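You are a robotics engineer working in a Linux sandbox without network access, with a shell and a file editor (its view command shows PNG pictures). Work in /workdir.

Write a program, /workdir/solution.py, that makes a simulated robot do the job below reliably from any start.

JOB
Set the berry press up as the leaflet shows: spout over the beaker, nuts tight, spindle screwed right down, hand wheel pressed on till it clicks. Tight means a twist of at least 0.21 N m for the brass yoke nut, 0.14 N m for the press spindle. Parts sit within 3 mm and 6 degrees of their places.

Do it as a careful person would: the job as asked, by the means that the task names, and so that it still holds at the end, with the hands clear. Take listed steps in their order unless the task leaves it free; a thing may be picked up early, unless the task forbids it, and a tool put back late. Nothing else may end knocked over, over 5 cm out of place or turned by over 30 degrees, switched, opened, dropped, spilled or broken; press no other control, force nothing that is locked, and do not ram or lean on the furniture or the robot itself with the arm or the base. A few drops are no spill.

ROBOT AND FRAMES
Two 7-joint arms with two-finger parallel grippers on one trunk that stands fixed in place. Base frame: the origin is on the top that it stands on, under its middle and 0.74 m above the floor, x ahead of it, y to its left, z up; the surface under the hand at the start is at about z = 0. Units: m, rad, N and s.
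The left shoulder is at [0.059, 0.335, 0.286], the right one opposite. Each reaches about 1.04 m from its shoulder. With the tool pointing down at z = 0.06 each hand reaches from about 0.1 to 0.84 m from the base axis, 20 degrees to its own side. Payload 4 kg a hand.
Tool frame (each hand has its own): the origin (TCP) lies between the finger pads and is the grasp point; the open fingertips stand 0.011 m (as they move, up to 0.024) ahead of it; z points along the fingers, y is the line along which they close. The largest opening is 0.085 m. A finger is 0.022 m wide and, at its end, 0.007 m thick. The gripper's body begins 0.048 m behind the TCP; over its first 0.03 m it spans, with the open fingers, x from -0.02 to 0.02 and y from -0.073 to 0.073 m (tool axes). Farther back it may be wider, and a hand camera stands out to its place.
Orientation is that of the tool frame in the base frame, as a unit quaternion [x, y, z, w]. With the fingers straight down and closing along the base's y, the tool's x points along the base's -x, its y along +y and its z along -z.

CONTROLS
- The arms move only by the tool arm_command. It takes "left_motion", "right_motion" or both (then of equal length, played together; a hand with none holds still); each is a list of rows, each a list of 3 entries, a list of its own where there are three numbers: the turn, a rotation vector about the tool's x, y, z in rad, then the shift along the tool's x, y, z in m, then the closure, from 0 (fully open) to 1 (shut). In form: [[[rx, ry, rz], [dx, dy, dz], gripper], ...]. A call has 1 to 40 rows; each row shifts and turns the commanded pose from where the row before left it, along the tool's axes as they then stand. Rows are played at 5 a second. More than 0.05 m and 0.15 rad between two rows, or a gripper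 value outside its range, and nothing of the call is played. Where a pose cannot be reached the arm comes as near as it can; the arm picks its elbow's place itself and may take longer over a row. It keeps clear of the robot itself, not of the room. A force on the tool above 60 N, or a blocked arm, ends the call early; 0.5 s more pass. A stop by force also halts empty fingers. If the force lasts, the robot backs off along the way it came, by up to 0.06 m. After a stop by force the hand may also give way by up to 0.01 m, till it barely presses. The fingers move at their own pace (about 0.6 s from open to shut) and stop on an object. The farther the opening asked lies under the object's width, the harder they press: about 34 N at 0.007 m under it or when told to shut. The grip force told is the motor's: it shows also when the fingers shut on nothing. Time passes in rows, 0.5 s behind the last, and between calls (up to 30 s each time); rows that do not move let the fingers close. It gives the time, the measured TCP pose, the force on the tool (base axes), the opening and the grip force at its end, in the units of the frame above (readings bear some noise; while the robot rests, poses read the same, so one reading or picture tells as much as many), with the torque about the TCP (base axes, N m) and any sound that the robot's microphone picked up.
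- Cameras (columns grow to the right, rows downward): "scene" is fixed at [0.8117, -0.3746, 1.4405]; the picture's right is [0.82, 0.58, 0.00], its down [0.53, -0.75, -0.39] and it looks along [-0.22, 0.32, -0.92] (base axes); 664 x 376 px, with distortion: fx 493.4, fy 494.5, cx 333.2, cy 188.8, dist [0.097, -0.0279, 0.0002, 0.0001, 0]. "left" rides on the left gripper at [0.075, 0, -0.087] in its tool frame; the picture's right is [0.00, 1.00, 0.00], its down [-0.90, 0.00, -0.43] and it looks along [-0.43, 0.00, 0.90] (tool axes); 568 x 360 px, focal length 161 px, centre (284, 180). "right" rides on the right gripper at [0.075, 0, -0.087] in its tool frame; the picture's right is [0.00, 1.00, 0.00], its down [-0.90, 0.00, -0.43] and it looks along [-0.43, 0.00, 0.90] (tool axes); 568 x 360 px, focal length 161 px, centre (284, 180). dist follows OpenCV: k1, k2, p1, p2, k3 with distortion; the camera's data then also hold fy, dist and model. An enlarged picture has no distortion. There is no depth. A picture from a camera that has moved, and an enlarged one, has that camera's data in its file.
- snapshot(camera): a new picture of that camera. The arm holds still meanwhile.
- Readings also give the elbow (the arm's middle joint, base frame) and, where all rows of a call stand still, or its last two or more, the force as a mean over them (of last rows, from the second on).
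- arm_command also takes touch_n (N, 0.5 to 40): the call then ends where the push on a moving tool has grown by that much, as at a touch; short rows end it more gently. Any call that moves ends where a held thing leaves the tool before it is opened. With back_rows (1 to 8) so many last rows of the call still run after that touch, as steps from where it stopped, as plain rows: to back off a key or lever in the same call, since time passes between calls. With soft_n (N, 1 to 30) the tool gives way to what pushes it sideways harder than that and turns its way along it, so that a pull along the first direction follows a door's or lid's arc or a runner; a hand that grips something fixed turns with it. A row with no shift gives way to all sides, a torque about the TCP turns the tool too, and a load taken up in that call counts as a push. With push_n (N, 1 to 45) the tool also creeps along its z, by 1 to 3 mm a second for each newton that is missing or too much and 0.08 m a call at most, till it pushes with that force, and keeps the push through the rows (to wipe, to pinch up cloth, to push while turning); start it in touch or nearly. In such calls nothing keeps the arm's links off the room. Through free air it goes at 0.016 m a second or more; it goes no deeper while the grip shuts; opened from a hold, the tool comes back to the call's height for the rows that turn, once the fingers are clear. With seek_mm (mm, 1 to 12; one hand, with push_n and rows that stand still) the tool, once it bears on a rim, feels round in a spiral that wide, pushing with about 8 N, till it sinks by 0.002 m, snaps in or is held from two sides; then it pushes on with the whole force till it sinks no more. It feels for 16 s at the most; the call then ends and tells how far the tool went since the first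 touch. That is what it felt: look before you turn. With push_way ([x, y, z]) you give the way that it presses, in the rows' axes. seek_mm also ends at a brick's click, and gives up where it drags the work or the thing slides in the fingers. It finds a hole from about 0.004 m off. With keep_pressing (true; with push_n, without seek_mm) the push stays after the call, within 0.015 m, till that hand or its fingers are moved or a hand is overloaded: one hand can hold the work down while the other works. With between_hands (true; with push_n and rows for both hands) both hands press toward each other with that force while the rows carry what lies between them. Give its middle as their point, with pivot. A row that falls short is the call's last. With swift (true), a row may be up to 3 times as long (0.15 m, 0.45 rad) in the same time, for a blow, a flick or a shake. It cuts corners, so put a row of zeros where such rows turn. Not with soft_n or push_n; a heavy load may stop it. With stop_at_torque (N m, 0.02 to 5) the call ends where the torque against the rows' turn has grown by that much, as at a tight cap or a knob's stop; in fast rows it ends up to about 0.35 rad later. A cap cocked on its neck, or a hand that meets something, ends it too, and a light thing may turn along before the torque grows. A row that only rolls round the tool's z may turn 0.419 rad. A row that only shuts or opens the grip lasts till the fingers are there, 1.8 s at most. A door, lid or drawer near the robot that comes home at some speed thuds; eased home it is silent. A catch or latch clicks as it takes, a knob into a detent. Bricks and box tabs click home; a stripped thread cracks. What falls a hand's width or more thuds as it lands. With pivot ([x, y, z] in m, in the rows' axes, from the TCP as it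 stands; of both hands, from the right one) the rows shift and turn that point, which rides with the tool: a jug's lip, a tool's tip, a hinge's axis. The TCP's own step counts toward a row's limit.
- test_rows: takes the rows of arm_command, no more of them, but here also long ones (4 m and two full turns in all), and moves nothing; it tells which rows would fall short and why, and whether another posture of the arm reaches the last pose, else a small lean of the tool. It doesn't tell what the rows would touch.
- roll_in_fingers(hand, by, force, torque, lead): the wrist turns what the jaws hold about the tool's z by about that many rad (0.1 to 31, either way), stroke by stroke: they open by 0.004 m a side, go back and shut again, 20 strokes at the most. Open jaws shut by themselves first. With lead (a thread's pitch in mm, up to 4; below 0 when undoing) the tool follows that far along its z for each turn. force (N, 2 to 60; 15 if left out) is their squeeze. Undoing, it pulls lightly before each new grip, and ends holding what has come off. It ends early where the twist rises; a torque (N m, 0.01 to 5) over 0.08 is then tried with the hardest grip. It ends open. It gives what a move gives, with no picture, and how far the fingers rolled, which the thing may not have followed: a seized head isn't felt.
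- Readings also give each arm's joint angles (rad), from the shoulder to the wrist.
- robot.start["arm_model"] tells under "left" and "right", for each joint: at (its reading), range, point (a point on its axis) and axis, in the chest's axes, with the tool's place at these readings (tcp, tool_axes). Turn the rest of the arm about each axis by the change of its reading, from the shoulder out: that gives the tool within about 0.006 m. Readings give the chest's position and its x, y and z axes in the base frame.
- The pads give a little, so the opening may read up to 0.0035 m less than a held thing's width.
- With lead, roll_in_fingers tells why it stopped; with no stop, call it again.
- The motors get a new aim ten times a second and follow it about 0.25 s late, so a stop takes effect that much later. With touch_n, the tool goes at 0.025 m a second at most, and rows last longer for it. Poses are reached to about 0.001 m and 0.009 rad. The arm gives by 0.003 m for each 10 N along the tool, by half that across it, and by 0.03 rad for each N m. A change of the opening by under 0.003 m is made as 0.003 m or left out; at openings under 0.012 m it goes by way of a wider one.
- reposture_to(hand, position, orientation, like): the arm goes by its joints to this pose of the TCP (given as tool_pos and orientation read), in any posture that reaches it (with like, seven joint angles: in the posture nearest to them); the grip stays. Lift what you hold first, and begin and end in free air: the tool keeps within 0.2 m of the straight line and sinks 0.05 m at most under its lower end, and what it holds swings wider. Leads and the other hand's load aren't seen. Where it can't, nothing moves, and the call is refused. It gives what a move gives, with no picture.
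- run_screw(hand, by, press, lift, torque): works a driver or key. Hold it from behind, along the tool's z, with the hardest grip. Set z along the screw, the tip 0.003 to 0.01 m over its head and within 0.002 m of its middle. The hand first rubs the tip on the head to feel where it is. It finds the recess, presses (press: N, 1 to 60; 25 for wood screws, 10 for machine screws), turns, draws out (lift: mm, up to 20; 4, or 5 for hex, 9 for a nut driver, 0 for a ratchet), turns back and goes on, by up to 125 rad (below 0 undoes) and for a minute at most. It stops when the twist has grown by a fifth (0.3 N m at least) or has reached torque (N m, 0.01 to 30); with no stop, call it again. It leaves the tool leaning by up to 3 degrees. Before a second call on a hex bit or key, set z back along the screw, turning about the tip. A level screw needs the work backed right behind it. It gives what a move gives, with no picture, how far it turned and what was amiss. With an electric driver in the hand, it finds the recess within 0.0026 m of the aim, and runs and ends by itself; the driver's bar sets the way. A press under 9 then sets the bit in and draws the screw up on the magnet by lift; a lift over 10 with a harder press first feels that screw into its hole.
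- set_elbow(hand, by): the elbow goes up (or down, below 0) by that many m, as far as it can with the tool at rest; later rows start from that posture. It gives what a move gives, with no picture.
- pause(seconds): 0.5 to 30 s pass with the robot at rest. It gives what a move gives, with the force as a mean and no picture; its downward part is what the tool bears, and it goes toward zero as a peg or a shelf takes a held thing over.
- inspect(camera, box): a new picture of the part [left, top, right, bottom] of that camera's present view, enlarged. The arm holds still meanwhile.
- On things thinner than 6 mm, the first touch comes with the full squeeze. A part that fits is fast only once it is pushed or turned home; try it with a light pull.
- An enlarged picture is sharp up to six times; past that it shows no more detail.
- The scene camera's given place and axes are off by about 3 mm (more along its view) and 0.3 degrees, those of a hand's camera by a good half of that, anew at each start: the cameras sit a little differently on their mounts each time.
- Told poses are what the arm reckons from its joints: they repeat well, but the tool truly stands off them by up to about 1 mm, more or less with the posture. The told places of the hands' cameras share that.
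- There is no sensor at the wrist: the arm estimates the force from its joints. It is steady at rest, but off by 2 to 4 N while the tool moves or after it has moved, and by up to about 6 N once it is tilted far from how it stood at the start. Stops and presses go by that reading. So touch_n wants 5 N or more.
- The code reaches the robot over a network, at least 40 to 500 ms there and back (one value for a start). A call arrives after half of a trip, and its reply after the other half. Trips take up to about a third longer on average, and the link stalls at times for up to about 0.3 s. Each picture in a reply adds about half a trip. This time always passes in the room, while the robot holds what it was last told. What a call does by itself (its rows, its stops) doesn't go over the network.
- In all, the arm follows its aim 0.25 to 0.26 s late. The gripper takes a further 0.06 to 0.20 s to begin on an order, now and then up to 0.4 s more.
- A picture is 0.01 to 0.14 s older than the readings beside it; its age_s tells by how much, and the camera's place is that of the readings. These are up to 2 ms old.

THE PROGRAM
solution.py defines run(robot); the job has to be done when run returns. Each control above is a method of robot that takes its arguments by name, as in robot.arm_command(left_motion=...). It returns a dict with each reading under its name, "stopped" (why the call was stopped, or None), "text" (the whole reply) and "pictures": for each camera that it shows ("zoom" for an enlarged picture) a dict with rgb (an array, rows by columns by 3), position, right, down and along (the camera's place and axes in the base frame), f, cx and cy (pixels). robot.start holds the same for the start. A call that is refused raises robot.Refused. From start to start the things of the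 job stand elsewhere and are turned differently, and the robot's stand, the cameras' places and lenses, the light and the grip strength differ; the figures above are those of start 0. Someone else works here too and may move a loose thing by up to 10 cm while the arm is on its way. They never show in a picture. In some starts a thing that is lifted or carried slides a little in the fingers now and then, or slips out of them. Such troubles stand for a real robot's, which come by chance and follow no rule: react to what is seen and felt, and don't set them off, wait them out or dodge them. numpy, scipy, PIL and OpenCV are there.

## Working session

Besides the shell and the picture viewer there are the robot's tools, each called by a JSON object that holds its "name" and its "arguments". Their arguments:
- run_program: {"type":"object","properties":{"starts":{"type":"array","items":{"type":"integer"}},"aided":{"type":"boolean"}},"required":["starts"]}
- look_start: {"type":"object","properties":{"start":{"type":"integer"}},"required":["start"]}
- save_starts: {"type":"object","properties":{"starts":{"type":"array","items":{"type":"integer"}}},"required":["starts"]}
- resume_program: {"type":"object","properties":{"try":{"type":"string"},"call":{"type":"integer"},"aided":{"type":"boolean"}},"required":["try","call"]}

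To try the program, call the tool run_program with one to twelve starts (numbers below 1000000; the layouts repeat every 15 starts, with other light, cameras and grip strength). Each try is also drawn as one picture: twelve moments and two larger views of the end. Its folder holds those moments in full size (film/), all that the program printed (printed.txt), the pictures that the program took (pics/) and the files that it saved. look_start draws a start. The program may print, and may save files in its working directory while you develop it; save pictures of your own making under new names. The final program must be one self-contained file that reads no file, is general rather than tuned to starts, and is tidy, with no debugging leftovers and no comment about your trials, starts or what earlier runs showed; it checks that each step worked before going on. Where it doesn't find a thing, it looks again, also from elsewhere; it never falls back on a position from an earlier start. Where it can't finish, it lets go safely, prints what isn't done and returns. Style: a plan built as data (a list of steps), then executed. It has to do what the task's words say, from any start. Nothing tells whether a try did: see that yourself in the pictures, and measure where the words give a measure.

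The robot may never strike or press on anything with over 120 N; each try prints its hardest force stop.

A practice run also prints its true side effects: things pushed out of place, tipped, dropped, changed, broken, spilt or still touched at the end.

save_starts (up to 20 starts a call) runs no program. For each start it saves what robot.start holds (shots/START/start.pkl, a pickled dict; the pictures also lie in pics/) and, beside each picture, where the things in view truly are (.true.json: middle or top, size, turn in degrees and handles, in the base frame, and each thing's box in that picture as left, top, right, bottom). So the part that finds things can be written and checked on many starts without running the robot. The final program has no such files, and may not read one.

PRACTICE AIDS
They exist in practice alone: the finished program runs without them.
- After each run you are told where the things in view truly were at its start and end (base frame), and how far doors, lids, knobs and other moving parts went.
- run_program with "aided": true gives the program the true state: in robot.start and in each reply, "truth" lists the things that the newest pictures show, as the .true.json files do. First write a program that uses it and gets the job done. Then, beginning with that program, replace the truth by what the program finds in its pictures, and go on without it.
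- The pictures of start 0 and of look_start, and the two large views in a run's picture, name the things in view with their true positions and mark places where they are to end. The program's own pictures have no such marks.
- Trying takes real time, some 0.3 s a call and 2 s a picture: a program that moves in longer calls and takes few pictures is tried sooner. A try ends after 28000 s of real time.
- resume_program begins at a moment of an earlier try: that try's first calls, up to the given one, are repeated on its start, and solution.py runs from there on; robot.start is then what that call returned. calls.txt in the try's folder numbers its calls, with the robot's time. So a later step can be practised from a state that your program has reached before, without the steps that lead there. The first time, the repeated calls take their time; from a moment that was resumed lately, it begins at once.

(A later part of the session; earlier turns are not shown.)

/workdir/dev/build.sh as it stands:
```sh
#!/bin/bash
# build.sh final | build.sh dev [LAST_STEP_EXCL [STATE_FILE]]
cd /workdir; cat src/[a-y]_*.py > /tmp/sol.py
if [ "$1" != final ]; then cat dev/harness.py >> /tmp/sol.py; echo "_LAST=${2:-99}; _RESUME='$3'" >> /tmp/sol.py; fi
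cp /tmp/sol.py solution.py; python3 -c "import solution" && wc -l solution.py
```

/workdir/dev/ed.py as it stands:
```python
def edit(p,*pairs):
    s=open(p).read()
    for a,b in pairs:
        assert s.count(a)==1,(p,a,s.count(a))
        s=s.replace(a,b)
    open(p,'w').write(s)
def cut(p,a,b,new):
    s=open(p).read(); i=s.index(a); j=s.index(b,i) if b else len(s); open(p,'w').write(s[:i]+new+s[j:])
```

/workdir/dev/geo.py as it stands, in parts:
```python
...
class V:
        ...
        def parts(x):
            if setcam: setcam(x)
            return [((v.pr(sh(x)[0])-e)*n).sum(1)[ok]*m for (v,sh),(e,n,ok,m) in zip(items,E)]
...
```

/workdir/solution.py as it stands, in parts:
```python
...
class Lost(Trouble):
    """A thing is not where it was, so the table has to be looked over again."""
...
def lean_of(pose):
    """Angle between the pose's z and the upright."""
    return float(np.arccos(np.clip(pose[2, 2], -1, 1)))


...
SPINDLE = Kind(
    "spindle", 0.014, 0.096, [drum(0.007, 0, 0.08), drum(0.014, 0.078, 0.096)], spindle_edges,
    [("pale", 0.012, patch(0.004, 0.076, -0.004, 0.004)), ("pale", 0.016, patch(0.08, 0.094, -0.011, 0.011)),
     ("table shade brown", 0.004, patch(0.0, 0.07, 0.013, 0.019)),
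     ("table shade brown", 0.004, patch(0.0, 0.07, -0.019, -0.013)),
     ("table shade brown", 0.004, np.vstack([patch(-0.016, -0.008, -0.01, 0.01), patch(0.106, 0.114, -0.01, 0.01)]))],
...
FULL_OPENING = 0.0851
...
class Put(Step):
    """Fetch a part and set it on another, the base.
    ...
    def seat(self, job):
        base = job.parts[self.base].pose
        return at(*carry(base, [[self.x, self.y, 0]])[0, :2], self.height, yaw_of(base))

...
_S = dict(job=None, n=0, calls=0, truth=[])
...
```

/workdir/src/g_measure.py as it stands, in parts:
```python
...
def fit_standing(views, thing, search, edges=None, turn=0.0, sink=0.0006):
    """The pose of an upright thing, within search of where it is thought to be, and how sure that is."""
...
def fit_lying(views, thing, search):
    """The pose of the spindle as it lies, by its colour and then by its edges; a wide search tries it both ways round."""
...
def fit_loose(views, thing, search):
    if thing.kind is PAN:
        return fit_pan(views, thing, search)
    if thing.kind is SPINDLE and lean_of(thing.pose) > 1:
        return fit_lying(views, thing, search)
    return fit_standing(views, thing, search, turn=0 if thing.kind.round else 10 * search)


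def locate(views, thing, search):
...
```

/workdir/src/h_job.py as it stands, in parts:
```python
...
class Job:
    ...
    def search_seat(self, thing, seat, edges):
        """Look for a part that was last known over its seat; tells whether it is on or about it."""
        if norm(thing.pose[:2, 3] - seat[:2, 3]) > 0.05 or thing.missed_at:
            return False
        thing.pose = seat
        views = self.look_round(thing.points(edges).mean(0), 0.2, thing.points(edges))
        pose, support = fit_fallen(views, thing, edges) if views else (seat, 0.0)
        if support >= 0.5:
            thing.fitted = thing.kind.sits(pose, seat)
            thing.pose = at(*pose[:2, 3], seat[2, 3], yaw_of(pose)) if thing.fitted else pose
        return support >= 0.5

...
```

```bash
cd /workdir; grep -v "^\[[ 0-9.]*\]      " runs/036_start100/log.txt | cut -c1-230 | head -40
```

```text
[452 1188.6] STEP 10 stand the spindle in the yoke (real 0)
[452 1188.6] PRINT   test
[452 1188.6]   at carry_out l [ 0.479 -0.027  0.324 -0.002  0.76  -2.296] q [ 1.07  0.72 -0.02  1.02  0.72  1.68  1.19]
[462 1210.6]   fit1 search_seat spindle s=0.59 moved [ -1.4   1.1 -11.8] 0.2deg err [-1.2 -0.2  2.2] tilt 0.2/1
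[462 1210.6] take spindle left cost 0.23 grasp [ 0.5009 -0.0025  0.2784 -0.0021  0.7879 -2.3003] goal [ 0.5023 -0.0033  0.2902 -0.      0.7854 -2.2995]
[465 1217.1]   fit2 locate spindle s=0.41 moved [-1.5 -1.9  0. ] 0.0deg err [-2.7 -2.1  2.3] tilt 0.2/1
[465 1217.1] PRINT   the spindle is not where it was seen
[465 1217.1]   at locate < take < do < carry_out l [ 0.458 -0.05   0.342 -0.005  0.791 -2.303] q [ 1.1   0.76 -0.08  0.92  0.78  1.8   1.19]
[501 1266.0]   fit3 follow_frame press frame s=0.34 moved [0.6 0.2 0. ] 0.0deg err [ 1.   0.5 -0.3] yaw -0.7 tilt 0.0/0
[501 1266.0] survey 4 wall [0.463 0.436] 0.0
[509 1290.1]   fit5 locate spindle s=0.15 moved [-7.5  3.2 -2.9] 20.2deg err [-423.  -298.3 -219.5] tilt 84.1/1
[509 1290.1] PRINT   the spindle is not where it was seen
[509 1290.1]   at locate < examine < choose_way < do < carry_out
[544 1330.2]   fit6 follow_frame press frame s=0.33 moved [-0.6 -0.3  0. ] 0.4deg err [ 1.8 -1.4 -0.3] yaw 1.1 tilt 0.0/0
[544 1330.2] survey 7 wall [0.463 0.436] 0.3
[552 1354.5]   fit8 locate spindle s=0.16 moved [-5.9 14.8 -2.9] 11.3deg err [-415.8 -304.3 -219.2] tilt 84.1/1
[552 1354.5] PRINT   the spindle is not where it was seen
[552 1354.5]   at locate < examine < choose_way < do < carry_out
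[588 1398.1]   fit9 follow_frame press frame s=0.41 moved [-0.1  4.   0. ] 0.2deg err [ 2.3  1.4 -0.3] yaw -0.5 tilt 0.0/0
[588 1398.1] survey 10 wall [0.463 0.436] 0.0
[597 1422.7]   fit11 locate spindle s=0.17 moved [ 6.2 18.8 -0.2] 1.8deg err [-405.7 -314.7 -219.5] tilt 84.1/1
[597 1422.7] PRINT   the spindle is not where it was seen
[597 1422.7]   at locate < examine < choose_way < do < carry_out
[631 1468.3]   fit12 follow_frame press frame s=0.44 moved [ 2.1 -1.3  0. ] 1.5deg err [ 2.5 -2.9 -0.3] yaw -0.1 tilt 0.0/0
[631 1468.3] survey 13 wall [0.463 0.438] 0.0
[631 1468.3] PRINT   no hand can look at the spindle
[631 1468.3]   at examine < choose_way < do < carry_out
[661 1522.4]   tuck right [ 0.2438 -0.3301  0.6641] -> [ 0.2151 -0.2719  0.673 ] off 0.02 tool 8.8 in 2.9s
[667 1529.3]   fit14 follow_frame press frame s=0.39 moved [-0.  -1.4  0. ] 1.2deg err [ 1.3 -2.3 -0.3] yaw -0.4 tilt 0.0/0
[667 1529.3] survey 15 wall [0.463 0.436] 0.0
[667 1529.3] PRINT   no hand can look at the spindle
[667 1529.3]   at examine < choose_way < do < carry_out
[702 1586.7]   fit16 follow_frame press frame s=0.38 moved [-0.9 -0.1  0. ] 0.4deg err [ 0.6 -0.1 -0.3] yaw -0.7 tilt 0.0/0
[702 1586.7] survey 17 wall [0.463 0.436] 0.3
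[702 1586.7] PRINT   no hand can look at the spindle
[702 1586.7]   at examine < choose_way < do < carry_out
[706 1606.0]   tuck right [-0.0811 -0.2591  0.6761] -> [ 0.0332 -0.214   0.689 ] off 0.05 tool 6.3 in 3.5s
[712 1617.1]   tuck left [0.0741 0.3351 0.7059] -> [0.0731 0.328  0.7059] off 0.28 tool 0.4 in 3.1s
[727 1637.9]   tuck right [-0.0431 -0.3011  0.6929] -> [ 0.016  -0.3651  0.703 ] off 0.06 tool 6.3 in 3.7s
[739 1651.4]   fit18 follow_frame press frame s=0.45 moved [-0.6  2.1  0. ] 0.4deg err [ 1.3  0.4 -0.3] yaw -0.3 tilt 0.0/0
```

```bash
cd /workdir; cat > /tmp/e.py <<'E'
exec(open('/workdir/dev/ed.py').read())
edit('src/g_measure.py',('''    if thing.kind is SPINDLE and lean_of(thing.pose) > 1:
        return fit_lying(views, thing, search)
''','''    if thing.kind is SPINDLE and lean_of(thing.pose) > 1:
        return fit_lying(views, thing, search)
    if thing.kind is SPINDLE:
        return fit_standing(views, thing, search, head_edges)
'''))
edit('src/h_job.py',('> 0.05 or thing.missed_at:','> 0.05 or len(thing.missed_at) > 1:'))
E
python3 /tmp/e.py; dev/build.sh dev 99 /workdir/runs/035_start100/state10.pkl;  cat >> solution.py <<'E'
_do=Put.do
def _d(s,job):
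    if not _S.get('once'):
        _S['once']=1; job.parts['spindle'].pose=s.seat(job); job.arms[0].closure=1-job.arms[0].opening/FULL_OPENING; raise Lost('test')
    return _do(s,job)
Put.do=_d
E
```

```text
2203 solution.py
```

{"name": "resume_program", "arguments": {"try": "035_start100", "call": 518, "aided": true}}

```text
start 100: the program ran to its end; ended at 1512 s after 138 calls; force stops 0; side effects: none; picture: runs/037_start100/film.png
truly, at the start (base frame, m): berry press frame middle [0.514, -0.025, 0.116], turned 4.0 degrees; juice beaker middle [0.349, -0.14, 0.028], turned -137.0 degrees; juice pan middle [0.221, -0.022, 0.016], turned 86.0 degrees; currant basket middle [0.618, -0.205, 0.038], turned -20.0 degrees; press plate middle [0.774, -0.167, 0.014], turned 32.0 degrees; pressure block middle [0.53, 0.133, 0.015], turned 95.0 degrees; press yoke middle [0.219, 0.109, 0.011], turned 2.0 degrees; brass yoke nut middle [0.485, -0.163, 0.009], turned -136.0 degrees; brass yoke nut middle [0.371, -0.055, 0.009], turned 167.0 degrees; press spindle middle [0.673, 0.061, 0.015], turned -47.0 degrees; black hand wheel middle [0.925, 0.043, 0.014], turned -74.0 degrees; press leaflet middle [0.462, 0.296, 0.133], turned 1.0 degrees
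truly, at the end (base frame, m): berry press frame middle [0.514, -0.025, 0.116], turned 4.0 degrees; juice beaker middle [0.518, -0.078, 0.042], turned -149.0 degrees; juice pan middle [0.513, -0.004, 0.094], turned 2.0 degrees; currant basket middle [0.512, 0.01, 0.127], turned -17.0 degrees; press plate middle [0.512, 0.009, 0.153], turned 51.0 degrees; pressure block middle [0.513, 0.009, 0.166], turned 99.0 degrees; press yoke middle [0.512, 0.009, 0.211], turned 3.0 degrees; brass yoke nut middle [0.434, 0.005, 0.224], turned -156.0 degrees; brass yoke nut middle [0.59, 0.014, 0.224], turned -138.0 degrees; press spindle middle [0.512, 0.009, 0.231], turned -75.0 degrees; black hand wheel middle [0.512, 0.009, 0.276], turned -101.0 degrees; press leaflet middle [0.462, 0.296, 0.133], turned 1.0 degrees
10   test
```

```bash
cd /workdir; grep -v "^\[[ 0-9.]*\]      " runs/037_start100/log.txt | cut -c1-200 | head -50
```

```text
[452 1188.6] STEP 10 stand the spindle in the yoke (real 0)
[452 1188.6] PRINT   test
[452 1188.6]   at carry_out l [ 0.479 -0.027  0.324 -0.002  0.76  -2.296] q [ 1.07  0.72 -0.02  1.02  0.72  1.68  1.19]
[462 1211.8]   fit1 search_seat spindle s=0.58 moved [ -3.    1.4 -12. ] 1.1deg err [-1.8  0.1  1.9] tilt 1.1/1
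[462 1211.8] take spindle left cost 0.23 grasp [ 0.5012 -0.0022  0.2783 -0.018   0.7748 -2.3063] goal [ 0.5023 -0.0033  0.2902 -0.      0.7854 -2.2995]
[465 1218.3]   fit2 locate spindle s=0.53 moved [-0.5 -1.3 -0. ] 0.0deg err [-2.3 -1.3  1.9] tilt 1.1/1
[467 1220.8]   fit3 locate spindle s=0.61 moved [-0.3 -0.5 -0.4] 0.0deg err [-2.6 -1.8  1.5] tilt 1.1/1
[473 1232.8]   held 0.0276 F [-0.4  1.6 -1.5]
[476 1234.8]   fit4 peek yoke s=0.83 moved [-0.5  1.9  0.4] 0.0deg err [-0.3  0.8  0.4] yaw 0.2 tilt 0.0/0
[477 1234.8]   fit5 load spindle ok=True 0.59 open 0.0276 off [-2.2 -0.3 -0. ] [ 0.2 -0.9 -0.7] err [-0.4  0.1  0.6] tilt 0.9/1
[480 1237.5]   fit6 load spindle ok=True 0.80 open 0.0276 off [-2.2 -0.2 -0. ] [ 0.2 -0.9 -0.7] err [0.3 0.1 0.6] tilt 0.5/1
[485 1242.9]   said arm_command l stopped in row 24 (left hand): TOUCH F [0.8, -0.5, -0.2] z 0.2897
[485 1248.5]   sank hit=True z 0.1959
[485 1248.5]   let go at z 0.1959 F [ 0.8 -0.5 -0.2]
[488 1252.5]   fit7 check_seat spindle s=0.61 moved [-0.  -0.5  0.7] 0.0deg err [-0.3  0.3  0.7] tilt 0.0/0
[488 1252.5] PRINT done: stand the spindle in the yoke
[488 1252.5] STEP 11 screw the spindle right down (real 74)
[491 1258.4]   fit8 stand_over spindle s=0.58 moved [-0.   0.2  0. ] 0.0deg err [-0.3  0.5  0. ] tilt 0.0/0
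[501 1273.5]   said roll_in_fingers l fingers rolled: 3.002 | strokes: 2 F [-0.6, 2.0, -0.5] z 0.2935 elb [0.2939, 0.2339, 0.6221] q7 1.443 [0.5122, 0.0092] 0.0416 [-0.04, -0.22, -0.06]
[506 1292.0]   said roll_in_fingers l fingers rolled: 3.002 | strokes: 2 F [0.0, 2.6, 0.3] z 0.2928 elb [0.297, 0.2329, 0.6202] q7 1.442 [0.5126, 0.0096] 0.042 [-0.23, -0.2, -0.22]
[511 1310.4]   said roll_in_fingers l fingers rolled: 3.002 | strokes: 2 F [-1.2, 1.0, -1.1] z 0.2918 elb [0.2971, 0.2359, 0.6211] q7 1.424 [0.512, 0.0087] 0.0416 [-0.08, -0.27, 0.0]
[516 1328.8]   said roll_in_fingers l fingers rolled: 3.002 | strokes: 2 F [-1.6, 3.8, 0.8] z 0.2898 elb [0.2979, 0.239, 0.6199] q7 1.429 [0.5123, 0.0093] 0.042 [-0.53, -0.22, 0.09]
[521 1347.1]   said roll_in_fingers l fingers rolled: 3.002 | strokes: 2 F [-1.6, 2.3, -1.0] z 0.2882 elb [0.299, 0.24, 0.62] q7 1.431 [0.5122, 0.0095] 0.042 [-0.41, -0.4, -0.06]
[526 1365.5]   said roll_in_fingers l fingers rolled: 3.002 | strokes: 2 F [-1.8, 2.0, -0.3] z 0.2866 elb [0.3, 0.2388, 0.62] q7 1.414 [0.512, 0.0092] 0.0416 [-0.2, -0.4, -0.09]
[531 1383.9]   said roll_in_fingers l fingers rolled: 3.002 | strokes: 2 F [-1.6, 2.4, 0.4] z 0.2851 elb [0.3011, 0.238, 0.6181] q7 1.415 [0.5122, 0.0096] 0.042 [-0.25, -0.16, -0.14]
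[536 1401.9]   said roll_in_fingers l fingers rolled: 3.002 | strokes: 2 F [-1.4, 1.6, 0.4] z 0.2841 elb [0.301, 0.2413, 0.6189] q7 1.414 [0.5122, 0.0096] 0.042 [-0.08, -0.34, -0.14]
[541 1420.3]   said roll_in_fingers l fingers rolled: 1.222 | strokes: 3 | stopped: the twist at the wrist rose to the torque asked for F [-0.5, 1.2, -0.1] z 0.2834 elb [0.2749, 0.2111, 0.6279] q7 0.0
[544 1438.6]   fit9 check_seat spindle s=0.53 moved [-0.3  0.  -0.1] 0.0deg err [-0.6  0.6 -0.1] tilt 0.0/0
[544 1438.6] PRINT done: screw the spindle right down
[544 1438.6] STEP 12 set the hand wheel on the spindle (real 351)
[546 1442.1] take hand wheel left cost 1.02 grasp [ 0.9153  0.0423  0.0366 -0.     -0.6632 -0.2618] goal [ 0.5047  0.0155  0.2996 -0.     -0.6632 -0.7287]
[549 1446.7]   fit10 locate hand wheel s=0.97 moved [1.1 3.3 0.5] 0.0deg err [ 0.1  0.3 -0. ] tilt 0.0/0
[551 1449.2]   fit11 locate hand wheel s=0.96 moved [-0.3  0.1  0.3] 0.0deg err [-0.2  0.4  0.3] tilt 0.0/0
[557 1461.2]   held 0.0416 F [-1.1  2.  -0.9]
[560 1466.6]   fit12 peek spindle s=0.67 moved [0.4 0.1 0.1] 0.0deg err [-0.2  0.6  0.1] tilt 0.0/0
[561 1466.6]   fit13 load hand wheel ok=True 0.90 open 0.0416 off [ 0.4  0.1 -0.3] [0.  0.2 0.1] err [0.4 0.4 0.2] tilt 0.3/0
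[562 1470.0]   tuck left [0.1409 0.3329 0.699 ] -> [0.1239 0.2911 0.7   ] off 0.04 tool 5.7 in 3.4s
[565 1472.8]   fit14 load hand wheel ok=True 0.94 open 0.0416 off [ 0.5  0.1 -0.6] [-0.   0.3 -0. ] err [-0.6  0.9  0.1] tilt 0.2/0
[570 1478.2]   said arm_command l stopped in row 16 (left hand): TOUCH F [-2.0, 1.8, 2.8] z 0.2996
[570 1482.1]   sank hit=True z 0.2638
[570 1482.1]   let go at z 0.2638 F [-2.   1.8  2.8]
[573 1486.3]   fit15 check_seat hand wheel s=0.97 moved [ 0.5 -0.7  0.5] 0.0deg err [ 0.3 -0.1  0. ] tilt 0.0/0
[573 1486.3] PRINT done: set the hand wheel on the spindle
[573 1486.3] STEP 13 press the hand wheel on till it clicks (real 432)
[576 1489.3]   fit16 stand_over hand wheel s=0.93 moved [-0.5  0.4  1. ] 0.0deg err [-0.2  0.3  0.5] tilt 0.0/0
[582 1497.5]   said arm_command l stopped in row 6 (left hand): TOUCH F [-1.4, 2.4, 2.1] z 0.3153
[582 1499.7]   sank hit=True z 0.3153
[583 1499.7]   said arm_command l heard: snap F [-7.4, 6.0, 27.9] z 0.3138
[587 1508.1]   fit17 check_seat hand wheel s=0.94 moved [-0.1  0.3  0. ] 0.0deg err [-0.3  0.5  0.5] tilt 0.0/0
[587 1508.1] PRINT done: press the hand wheel on till it clicks
```

```bash
cd /workdir; dev/build.sh dev
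```

```text
2203 solution.py
```

{"name": "run_program", "arguments": {"starts": [112,113,114,115,116,117,118,119,120,121,122,123], "aided": true}}

```text
start 112: the program ran to its end; ended at 1374 s after 644 calls; force stops 0; side effects: none; picture: runs/038_start112/film.png
truly, at the start (base frame, m): berry press frame middle [0.515, -0.11, 0.116], turned 95.0 degrees; juice beaker middle [0.287, -0.109, 0.028], turned 149.0 degrees; juice pan middle [0.137, -0.042, 0.016], turned 166.0 degrees; currant basket middle [0.477, 0.099, 0.038], turned 46.0 degrees; press plate middle [0.75, -0.201, 0.014], turned -157.0 degrees; pressure block middle [0.82, -0.098, 0.015], turned -67.0 degrees; press yoke middle [0.308, 0.152, 0.011], turned 0.0 degrees; brass yoke nut middle [0.362, 0.097, 0.009], turned -81.0 degrees; brass yoke nut middle [0.255, 0.018, 0.009], turned 165.0 degrees; press spindle middle [0.725, 0.06, 0.017], turned 169.0 degrees; black hand wheel middle [0.909, 0.059, 0.014], turned 93.0 degrees; press leaflet middle [0.543, 0.3, 0.133], turned 3.0 degrees; spindle holder middle [0.707, 0.026, 0.02], turned 15.0 degrees
truly, at the end (base frame, m): berry press frame middle [0.515, -0.11, 0.116], turned 95.0 degrees; juice beaker middle [0.568, -0.106, 0.042], turned 124.0 degrees; juice pan middle [0.493, -0.111, 0.094], turned 96.0 degrees; currant basket middle [0.48, -0.113, 0.127], turned 6.0 degrees; press plate middle [0.48, -0.112, 0.153], turned -152.0 degrees; pressure block middle [0.481, -0.113, 0.166], turned -62.0 degrees; press yoke middle [0.48, -0.112, 0.211], turned -85.0 degrees; brass yoke nut middle [0.487, -0.191, 0.224], turned -150.0 degrees; brass yoke nut middle [0.473, -0.035, 0.224], turned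 115.0 degrees; press spindle middle [0.48, -0.112, 0.231], turned -131.0 degrees; black hand wheel middle [0.48, -0.112, 0.276], turned 64.0 degrees; press leaflet middle [0.543, 0.3, 0.133], turned 3.0 degrees
1   the juice pan is not where it was seen

start 113: the program ran to its end; ended at 1420 s after 607 calls; force stops 0; side effects: none; picture: runs/038_start113/film.png
truly, at the start (base frame, m): berry press frame middle [0.512, -0.052, 0.116], turned -3.0 degrees; juice beaker middle [0.665, 0.175, 0.028], turned 68.0 degrees; juice pan middle [0.884, 0.048, 0.016], turned -10.0 degrees; currant basket middle [0.332, 0.156, 0.038], turned 54.0 degrees; press plate middle [0.308, 0.027, 0.014], turned -92.0 degrees; pressure block middle [0.15, -0.019, 0.015], turned -10.0 degrees; press yoke middle [0.752, -0.128, 0.011], turned 180.0 degrees; brass yoke nut middle [0.647, 0.091, 0.009], turned -84.0 degrees; brass yoke nut middle [0.727, -0.065, 0.009], turned 64.0 degrees; press spindle middle [0.323, -0.044, 0.01], turned -57.0 degrees; black hand wheel middle [0.174, -0.135, 0.014], turned 14.0 degrees; press leaflet middle [0.478, -0.296, 0.133], turned 174.0 degrees; spindle holder middle [0.32, -0.1, 0.02], turned -180.0 degrees
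truly, at the end (base frame, m): berry press frame middle [0.512, -0.052, 0.116], turned -3.0 degrees; juice beaker middle [0.509, -0.105, 0.042], turned 5.0 degrees; juice pan middle [0.513, -0.03, 0.094], turned -4.0 degrees; currant basket middle [0.513, -0.016, 0.127], turned 4.0 degrees; press plate middle [0.514, -0.017, 0.153], turned -81.0 degrees; pressure block middle [0.513, -0.017, 0.166], turned -21.0 degrees; press yoke middle [0.513, -0.016, 0.211], turned 177.0 degrees; brass yoke nut middle [0.435, -0.013, 0.224], turned -88.0 degrees; brass yoke nut middle [0.591, -0.02, 0.224], turned 21.0 degrees; press spindle middle [0.513, -0.016, 0.231], turned 103.0 degrees; black hand wheel middle [0.513, -0.016, 0.276], turned 101.0 degrees; press leaflet middle [0.478, -0.296, 0.133], turned 174.0 degrees; spindle holder middle [0.32, -0.1, 0.02], turned -180.0 degrees
4   the pressure block is not where it was seen

start 114: the program ran to its end; ended at 1348 s after 532 calls; force stops 0; side effects: none; picture: runs/038_start114/film.png
truly, at the start (base frame, m): berry press frame middle [0.342, -0.076, 0.116], turned -92.0 degrees; juice beaker middle [0.185, 0.008, 0.028], turned 154.0 degrees; juice pan middle [0.271, 0.279, 0.016], turned -21.0 degrees; currant basket middle [0.15, -0.107, 0.038], turned -94.0 degrees; press plate middle [0.316, -0.253, 0.014], turned 83.0 degrees; pressure block middle [0.47, -0.344, 0.015], turned 136.0 degrees; press yoke middle [0.463, 0.255, 0.011], turned -100.0 degrees; brass yoke nut middle [0.321, 0.141, 0.009], turned 103.0 degrees; brass yoke nut middle [0.382, 0.098, 0.009], turned -164.0 degrees; press spindle middle [0.503, -0.184, 0.015], turned 75.0 degrees; black hand wheel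 middle [0.615, -0.369, 0.014], turned -44.0 degrees; spindle holder middle [0.45, -0.23, 0.02], turned -90.0 degrees; press leaflet middle [0.664, -0.07, 0.133], turned -89.0 degrees
truly, at the end (base frame, m): berry press frame middle [0.342, -0.076, 0.116], turned -92.0 degrees; juice beaker middle [0.29, -0.074, 0.042], turned 92.0 degrees; juice pan middle [0.364, -0.078, 0.094], turned -91.0 degrees; currant basket middle [0.377, -0.078, 0.127], turned -95.0 degrees; press plate middle [0.378, -0.077, 0.153], turned 96.0 degrees; pressure block middle [0.378, -0.077, 0.166], turned 179.0 degrees; press yoke middle [0.377, -0.077, 0.211], turned -92.0 degrees; brass yoke nut middle [0.38, 0.001, 0.224], turned 62.0 degrees; brass yoke nut middle [0.375, -0.155, 0.224], turned 152.0 degrees; press spindle middle [0.377, -0.077, 0.231], turned -47.0 degrees; black hand wheel middle [0.377, -0.077, 0.276], turned 44.0 degrees; spindle holder middle [0.45, -0.23, 0.02], turned -90.0 degrees
1   the juice pan does not seem to sit in its place

start 115: the program ran to its end; ended at 1329 s after 587 calls; force stops 0; side effects: none; picture: runs/038_start115/film.png
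truly, at the start (base frame, m): berry press frame middle [0.514, -0.025, 0.116], turned 4.0 degrees; juice beaker middle [0.349, -0.14, 0.028], turned -137.0 degrees; juice pan middle [0.221, -0.022, 0.016], turned 86.0 degrees; currant basket middle [0.618, -0.205, 0.038], turned -20.0 degrees; press plate middle [0.774, -0.167, 0.014], turned 32.0 degrees; pressure block middle [0.53, 0.133, 0.015], turned 95.0 degrees; press yoke middle [0.219, 0.109, 0.011], turned 2.0 degrees; brass yoke nut middle [0.485, -0.163, 0.009], turned -136.0 degrees; brass yoke nut middle [0.371, -0.055, 0.009], turned 167.0 degrees; press spindle middle [0.673, 0.061, 0.015], turned -47.0 degrees; black hand wheel middle [0.925, 0.043, 0.014], turned -74.0 degrees; press leaflet middle [0.462, 0.296, 0.133], turned 1.0 degrees; spindle holder middle [0.713, 0.112, 0.02], turned -32.0 degrees
truly, at the end (base frame, m): berry press frame middle [0.514, -0.025, 0.116], turned 4.0 degrees; juice beaker middle [0.517, -0.079, 0.042], turned -148.0 degrees; juice pan middle [0.513, -0.004, 0.094], turned 3.0 degrees; currant basket middle [0.512, 0.01, 0.127], turned -16.0 degrees; press plate middle [0.512, 0.009, 0.153], turned 51.0 degrees; pressure block middle [0.512, 0.01, 0.166], turned 84.0 degrees; press yoke middle [0.512, 0.009, 0.211], turned 4.0 degrees; brass yoke nut middle [0.434, 0.005, 0.224], turned -120.0 degrees; brass yoke nut middle [0.59, 0.015, 0.224], turned -137.0 degrees; press spindle middle [0.512, 0.009, 0.231], turned -75.0 degrees; black hand wheel middle [0.512, 0.009, 0.276], turned -100.0 degrees; press leaflet middle [0.462, 0.296, 0.133], turned 1.0 degrees

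start 116: the program ran to its end; ended at 1903 s after 796 calls; force stops 0; side effects: none; picture: runs/038_start116/film.png
truly, at the start (base frame, m): berry press frame middle [0.587, 0.118, 0.116], turned -90.0 degrees; juice beaker middle [0.776, 0.212, 0.028], turned 15.0 degrees; juice pan middle [0.854, 0.01, 0.016], turned -73.0 degrees; currant basket middle [0.326, 0.092, 0.038], turned -174.0 degrees; press plate middle [0.163, 0.169, 0.014], turned 144.0 degrees; pressure block middle [0.155, -0.003, 0.015], turned 170.0 degrees; press yoke middle [0.665, -0.13, 0.011], turned -3.0 degrees; brass yoke nut middle [0.728, 0.087, 0.009], turned 65.0 degrees; brass yoke nut middle [0.646, -0.038, 0.009], turned 124.0 degrees; press spindle middle [0.461, 0.005, 0.011], turned -6.0 degrees; black hand wheel middle [0.193, -0.105, 0.014], turned -20.0 degrees; press leaflet middle [0.506, -0.321, 0.133], turned 180.0 degrees; spindle holder middle [0.37, -0.1, 0.02], turned 180.0 degrees
truly, at the end (base frame, m): berry press frame middle [0.587, 0.119, 0.116], turned -90.0 degrees; juice beaker middle [0.535, 0.118, 0.042], turned 15.0 degrees; juice pan middle [0.609, 0.119, 0.094], turned -90.0 degrees; currant basket middle [0.622, 0.118, 0.127], turned -173.0 degrees; press plate middle [0.623, 0.118, 0.153], turned 73.0 degrees; pressure block middle [0.623, 0.118, 0.166], turned -138.0 degrees; press yoke middle [0.623, 0.12, 0.211], turned -90.0 degrees; brass yoke nut middle [0.622, 0.041, 0.224], turned 72.0 degrees; brass yoke nut middle [0.622, 0.197, 0.224], turned 159.0 degrees; press spindle middle [0.623, 0.12, 0.231], turned 113.0 degrees; black hand wheel middle [0.623, 0.12, 0.276], turned 39.0 degrees; press leaflet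 middle [0.506, -0.322, 0.133], turned 180.0 degrees; spindle holder middle [0.37, -0.1, 0.02], turned 180.0 degrees
1   the juice pan is not where it was seen
1   the juice pan slipped out of the fingers
6   the nut slipped out of the fingers
6   the nut is not where it was seen
6   the nut is not where it was seen

start 117: the program ran to its end; ended at 1264 s after 536 calls; force stops 0; side effects: none; picture: runs/038_start117/film.png
truly, at the start (base frame, m): berry press frame middle [0.352, -0.144, 0.116], turned -39.0 degrees; juice beaker middle [0.167, -0.268, 0.028], turned 127.0 degrees; juice pan middle [0.105, 0.126, 0.016], turned -50.0 degrees; currant basket middle [0.503, -0.321, 0.038], turned -67.0 degrees; press plate middle [0.621, -0.483, 0.014], turned -53.0 degrees; pressure block middle [0.348, -0.378, 0.015], turned -94.0 degrees; press yoke middle [0.355, 0.261, 0.011], turned 77.0 degrees; brass yoke nut middle [0.18, -0.16, 0.009], turned -137.0 degrees; brass yoke nut middle [0.448, -0.016, 0.009], turned 117.0 degrees; press spindle middle [0.628, -0.181, 0.011], turned 169.0 degrees; black hand wheel middle [0.71, -0.346, 0.014], turned -125.0 degrees; press leaflet middle [0.612, 0.036, 0.133], turned -46.0 degrees; spindle holder middle [0.552, -0.198, 0.02], turned -45.0 degrees
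truly, at the end (base frame, m): berry press frame middle [0.352, -0.144, 0.116], turned -39.0 degrees; juice beaker middle [0.32, -0.185, 0.042], turned 44.0 degrees; juice pan middle [0.366, -0.127, 0.094], turned -39.0 degrees; currant basket middle [0.375, -0.116, 0.127], turned -60.0 degrees; press plate middle [0.374, -0.115, 0.153], turned -2.0 degrees; pressure block middle [0.375, -0.115, 0.166], turned -58.0 degrees; press yoke middle [0.375, -0.117, 0.211], turned 141.0 degrees; brass yoke nut middle [0.313, -0.068, 0.224], turned -108.0 degrees; brass yoke nut middle [0.435, -0.165, 0.224], turned 101.0 degrees; press spindle middle [0.375, -0.117, 0.231], turned -44.0 degrees; black hand wheel middle [0.375, -0.117, 0.276], turned -89.0 degrees; press leaflet middle [0.612, 0.036, 0.133], turned -46.0 degrees
1   the juice pan does not seem to sit in its place

start 118: the program ran to its end; ended at 1287 s after 568 calls; force stops 0; side effects: none; picture: runs/038_start118/film.png
truly, at the start (base frame, m): berry press frame middle [0.492, 0.064, 0.116], turned 98.0 degrees; juice beaker middle [0.427, -0.214, 0.028], turned 61.0 degrees; juice pan middle [0.183, -0.104, 0.016], turned 172.0 degrees; currant basket middle [0.707, 0.0, 0.038], turned 178.0 degrees; press plate middle [0.672, -0.213, 0.014], turned 161.0 degrees; pressure block middle [0.842, 0.13, 0.015], turned 121.0 degrees; press yoke middle [0.184, 0.237, 0.011], turned -96.0 degrees; brass yoke nut middle [0.354, -0.012, 0.009], turned 176.0 degrees; brass yoke nut middle [0.354, 0.096, 0.009], turned 158.0 degrees; press spindle middle [0.731, 0.095, 0.015], turned -50.0 degrees; black hand wheel middle [0.846, -0.01, 0.014], turned 171.0 degrees; press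 leaflet middle [0.486, 0.316, 0.133], turned 0.0 degrees
truly, at the end (base frame, m): berry press frame middle [0.491, 0.064, 0.116], turned 98.0 degrees; juice beaker middle [0.544, 0.072, 0.042], turned 70.0 degrees; juice pan middle [0.47, 0.061, 0.094], turned 96.0 degrees; currant basket middle [0.457, 0.059, 0.127], turned 80.0 degrees; press plate middle [0.458, 0.059, 0.153], turned -176.0 degrees; pressure block middle [0.458, 0.059, 0.166], turned 98.0 degrees; press yoke middle [0.457, 0.06, 0.211], turned -82.0 degrees; brass yoke nut middle [0.446, 0.137, 0.224], turned -123.0 degrees; brass yoke nut middle [0.467, -0.018, 0.224], turned 55.0 degrees; press spindle middle [0.457, 0.06, 0.231], turned 117.0 degrees; black hand wheel middle [0.457, 0.06, 0.276], turned -165.0 degrees; press leaflet middle [0.486, 0.316, 0.133], turned 0.0 degrees

start 119: the program ran to its end; ended at 1349 s after 571 calls; force stops 0; side effects: none; picture: runs/038_start119/film.png
truly, at the start (base frame, m): berry press frame middle [0.49, 0.015, 0.116], turned 180.0 degrees; juice beaker middle [0.628, 0.083, 0.028], turned 177.0 degrees; juice pan middle [0.866, -0.005, 0.016], turned -80.0 degrees; currant basket middle [0.302, 0.104, 0.038], turned -8.0 degrees; pressure block middle [0.147, -0.006, 0.015], turned 175.0 degrees; press yoke middle [0.637, -0.149, 0.011], turned -8.0 degrees; brass yoke nut middle [0.646, -0.062, 0.009], turned 139.0 degrees; brass yoke nut middle [0.437, -0.133, 0.009], turned 72.0 degrees; press spindle middle [0.293, -0.102, 0.018], turned 29.0 degrees; black hand wheel middle [0.184, -0.188, 0.014], turned -146.0 degrees; press leaflet middle [0.484, -0.307, 0.133], turned 177.0 degrees; spindle holder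 middle [0.32, -0.1, 0.02], turned -180.0 degrees
truly, at the end (base frame, m): berry press frame middle [0.49, 0.015, 0.116], turned 180.0 degrees; juice beaker middle [0.49, 0.067, 0.042], turned 116.0 degrees; juice pan middle [0.489, -0.006, 0.094], turned 180.0 degrees; currant basket middle [0.49, -0.019, 0.127], turned -54.0 degrees; press plate middle [0.49, -0.02, 0.153], turned -12.0 degrees; pressure block middle [0.491, -0.02, 0.166], turned -169.0 degrees; press yoke middle [0.49, -0.019, 0.211], turned 0.0 degrees; brass yoke nut middle [0.568, -0.02, 0.224], turned 84.0 degrees; brass yoke nut middle [0.412, -0.02, 0.224], turned 80.0 degrees; press spindle middle [0.49, -0.019, 0.231], turned -54.0 degrees; black hand wheel middle [0.49, -0.019, 0.276], turned -70.0 degrees; press leaflet middle [0.484, -0.307, 0.133], turned 177.0 degrees; spindle holder middle [0.32, -0.1, 0.02], turned -180.0 degrees

start 120: the program ran to its end; ended at 1365 s after 553 calls; force stops 0; side effects: none; picture: runs/038_start120/film.png
truly, at the start (base frame, m): berry press frame middle [0.516, -0.018, 0.116], turned -1.0 degrees; juice beaker middle [0.255, -0.109, 0.028], turned -170.0 degrees; juice pan middle [0.214, 0.044, 0.016], turned -167.0 degrees; currant basket middle [0.486, -0.195, 0.038], turned 44.0 degrees; press plate middle [0.645, -0.178, 0.014], turned -62.0 degrees; pressure block middle [0.535, 0.132, 0.015], turned -34.0 degrees; press yoke middle [0.2, 0.251, 0.011], turned 5.0 degrees; brass yoke nut middle [0.361, -0.003, 0.009], turned -129.0 degrees; brass yoke nut middle [0.437, 0.119, 0.009], turned -179.0 degrees; press spindle middle [0.72, 0.146, 0.011], turned -117.0 degrees; black hand wheel middle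 [0.929, 0.08, 0.014], turned -128.0 degrees; press leaflet middle [0.548, 0.319, 0.133], turned 0.0 degrees; spindle holder middle [0.744, 0.039, 0.02], turned 1.0 degrees
truly, at the end (base frame, m): berry press frame middle [0.516, -0.018, 0.116], turned -1.0 degrees; juice beaker middle [0.516, -0.071, 0.042], turned 173.0 degrees; juice pan middle [0.517, 0.004, 0.094], turned -1.0 degrees; currant basket middle [0.518, 0.017, 0.127], turned 42.0 degrees; press plate middle [0.517, 0.018, 0.153], turned -33.0 degrees; pressure block middle [0.517, 0.018, 0.166], turned -35.0 degrees; press yoke middle [0.518, 0.018, 0.211], turned -1.0 degrees; brass yoke nut middle [0.439, 0.019, 0.224], turned -49.0 degrees; brass yoke nut middle [0.595, 0.015, 0.224], turned 67.0 degrees; press spindle middle [0.518, 0.018, 0.231], turned -21.0 degrees; black hand wheel middle [0.518, 0.018, 0.276], turned -145.0 degrees; press leaflet middle [0.548, 0.319, 0.133], turned 0.0 degrees

start 121: the program ran to its end; ended at 1654 s after 724 calls; force stops 0; side effects: none; picture: runs/038_start121/film.png
truly, at the start (base frame, m): berry press frame middle [0.485, 0.031, 0.116], turned -177.0 degrees; juice beaker middle [0.567, -0.13, 0.028], turned 42.0 degrees; juice pan middle [0.18, -0.139, 0.016], turned -36.0 degrees; currant basket middle [0.518, -0.233, 0.038], turned 87.0 degrees; press plate middle [0.681, -0.274, 0.014], turned 3.0 degrees; pressure block middle [0.741, -0.152, 0.015], turned -91.0 degrees; press yoke middle [0.161, 0.125, 0.011], turned -8.0 degrees; brass yoke nut middle [0.372, -0.122, 0.009], turned -55.0 degrees; brass yoke nut middle [0.334, 0.037, 0.009], turned -179.0 degrees; press spindle middle [0.728, 0.094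, 0.015], turned 176.0 degrees; black hand wheel middle [0.918, 0.1, 0.014], turned -165.0 degrees; press leaflet middle [0.51, 0.309, 0.133], turned 0.0 degrees
truly, at the end (base frame, m): berry press frame middle [0.485, 0.031, 0.116], turned -177.0 degrees; juice beaker middle [0.483, 0.085, 0.042], turned 90.0 degrees; juice pan middle [0.487, 0.01, 0.094], turned -177.0 degrees; currant basket middle [0.487, -0.003, 0.127], turned 90.0 degrees; press plate middle [0.487, -0.003, 0.153], turned 51.0 degrees; pressure block middle [0.487, -0.003, 0.166], turned -58.0 degrees; press yoke middle [0.488, -0.003, 0.211], turned 3.0 degrees; brass yoke nut middle [0.565, 0.0, 0.224], turned 11.0 degrees; brass yoke nut middle [0.409, -0.007, 0.224], turned 72.0 degrees; press spindle middle [0.488, -0.003, 0.231], turned -44.0 degrees; black hand wheel middle [0.488, -0.003, 0.276], turned 168.0 degrees; press leaflet middle [0.51, 0.309, 0.133], turned 0.0 degrees
2   the basket slipped out of the fingers
8   the nut slipped out of the fingers
8   the nut is not where it was seen

start 122: the program ran to its end; ended at 1327 s after 589 calls; force stops 0; side effects: none; picture: runs/038_start122/film.png
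truly, at the start (base frame, m): berry press frame middle [0.464, 0.054, 0.116], turned -174.0 degrees; juice beaker middle [0.714, 0.082, 0.028], turned -34.0 degrees; juice pan middle [0.859, -0.075, 0.016], turned -172.0 degrees; currant basket middle [0.384, 0.222, 0.038], turned 111.0 degrees; press plate middle [0.068, 0.106, 0.014], turned -86.0 degrees; pressure block middle [0.175, 0.025, 0.015], turned -43.0 degrees; press yoke middle [0.58, -0.116, 0.011], turned 2.0 degrees; brass yoke nut middle [0.634, 0.106, 0.009], turned 5.0 degrees; brass yoke nut middle [0.667, 0.008, 0.009], turned 60.0 degrees; press spindle middle [0.261, -0.006, 0.011], turned 150.0 degrees; black hand wheel middle [0.162, -0.189, 0.014], turned 83.0 degrees; press leaflet middle [0.498, -0.3, 0.133], turned -179.0 degrees; spindle holder middle [0.32, -0.1, 0.02], turned 180.0 degrees
truly, at the end (base frame, m): berry press frame middle [0.464, 0.054, 0.116], turned -174.0 degrees; juice beaker middle [0.458, 0.107, 0.042], turned -89.0 degrees; juice pan middle [0.465, 0.032, 0.094], turned -175.0 degrees; currant basket middle [0.467, 0.019, 0.127], turned 56.0 degrees; press plate middle [0.468, 0.019, 0.153], turned 144.0 degrees; pressure block middle [0.468, 0.019, 0.166], turned -84.0 degrees; press yoke middle [0.467, 0.019, 0.211], turned 5.0 degrees; brass yoke nut middle [0.389, 0.012, 0.224], turned -29.0 degrees; brass yoke nut middle [0.545, 0.027, 0.224], turned 44.0 degrees; press spindle middle [0.467, 0.019, 0.231], turned 123.0 degrees; black hand wheel middle [0.467, 0.019, 0.276], turned 177.0 degrees; press leaflet middle [0.498, -0.3, 0.133], turned -179.0 degrees; spindle holder middle [0.32, -0.1, 0.02], turned 180.0 degrees
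6   the nut is not where it was seen

start 123: the program ran to its end; ended at 1505 s after 684 calls; force stops 0; side effects: none; picture: runs/038_start123/film.png
truly, at the start (base frame, m): berry press frame middle [0.59, 0.015, 0.116], turned 180.0 degrees; juice beaker middle [0.817, 0.038, 0.028], turned -162.0 degrees; juice pan middle [0.938, -0.008, 0.016], turned -11.0 degrees; currant basket middle [0.373, 0.063, 0.038], turned -84.0 degrees; press plate middle [0.501, 0.185, 0.014], turned 106.0 degrees; pressure block middle [0.28, 0.121, 0.015], turned 76.0 degrees; press yoke middle [0.597, -0.157, 0.011], turned -160.0 degrees; brass yoke nut middle [0.722, 0.092, 0.009], turned 6.0 degrees; brass yoke nut middle [0.761, -0.136, 0.009], turned 107.0 degrees; press spindle middle [0.385, -0.159, 0.011], turned 94.0 degrees; black hand wheel middle [0.266, -0.188, 0.014], turned 91.0 degrees; press leaflet middle [0.59, -0.321, 0.133], turned 179.0 degrees; spindle holder middle [0.42, -0.1, 0.02], turned 180.0 degrees
truly, at the end (base frame, m): berry press frame middle [0.59, 0.015, 0.116], turned 180.0 degrees; juice beaker middle [0.59, 0.068, 0.042], turned 153.0 degrees; juice pan middle [0.59, -0.006, 0.094], turned -180.0 degrees; currant basket middle [0.59, -0.02, 0.127], turned -129.0 degrees; press plate middle [0.591, -0.02, 0.153], turned 91.0 degrees; pressure block middle [0.59, -0.02, 0.166], turned 41.0 degrees; press yoke middle [0.59, -0.02, 0.211], turned 180.0 degrees; brass yoke nut middle [0.668, -0.02, 0.224], turned -16.0 degrees; brass yoke nut middle [0.512, -0.02, 0.224], turned 83.0 degrees; press spindle middle [0.59, -0.02, 0.231], turned 66.0 degrees; black hand wheel middle [0.59, -0.02, 0.276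], turned 136.0 degrees; press leaflet middle [0.59, -0.321, 0.133], turned 179.0 degrees; spindle holder middle [0.42, -0.1, 0.02], turned 180.0 degrees
4   the pressure block slipped out of the fingers
4   the pressure block slipped out of the fingers
```

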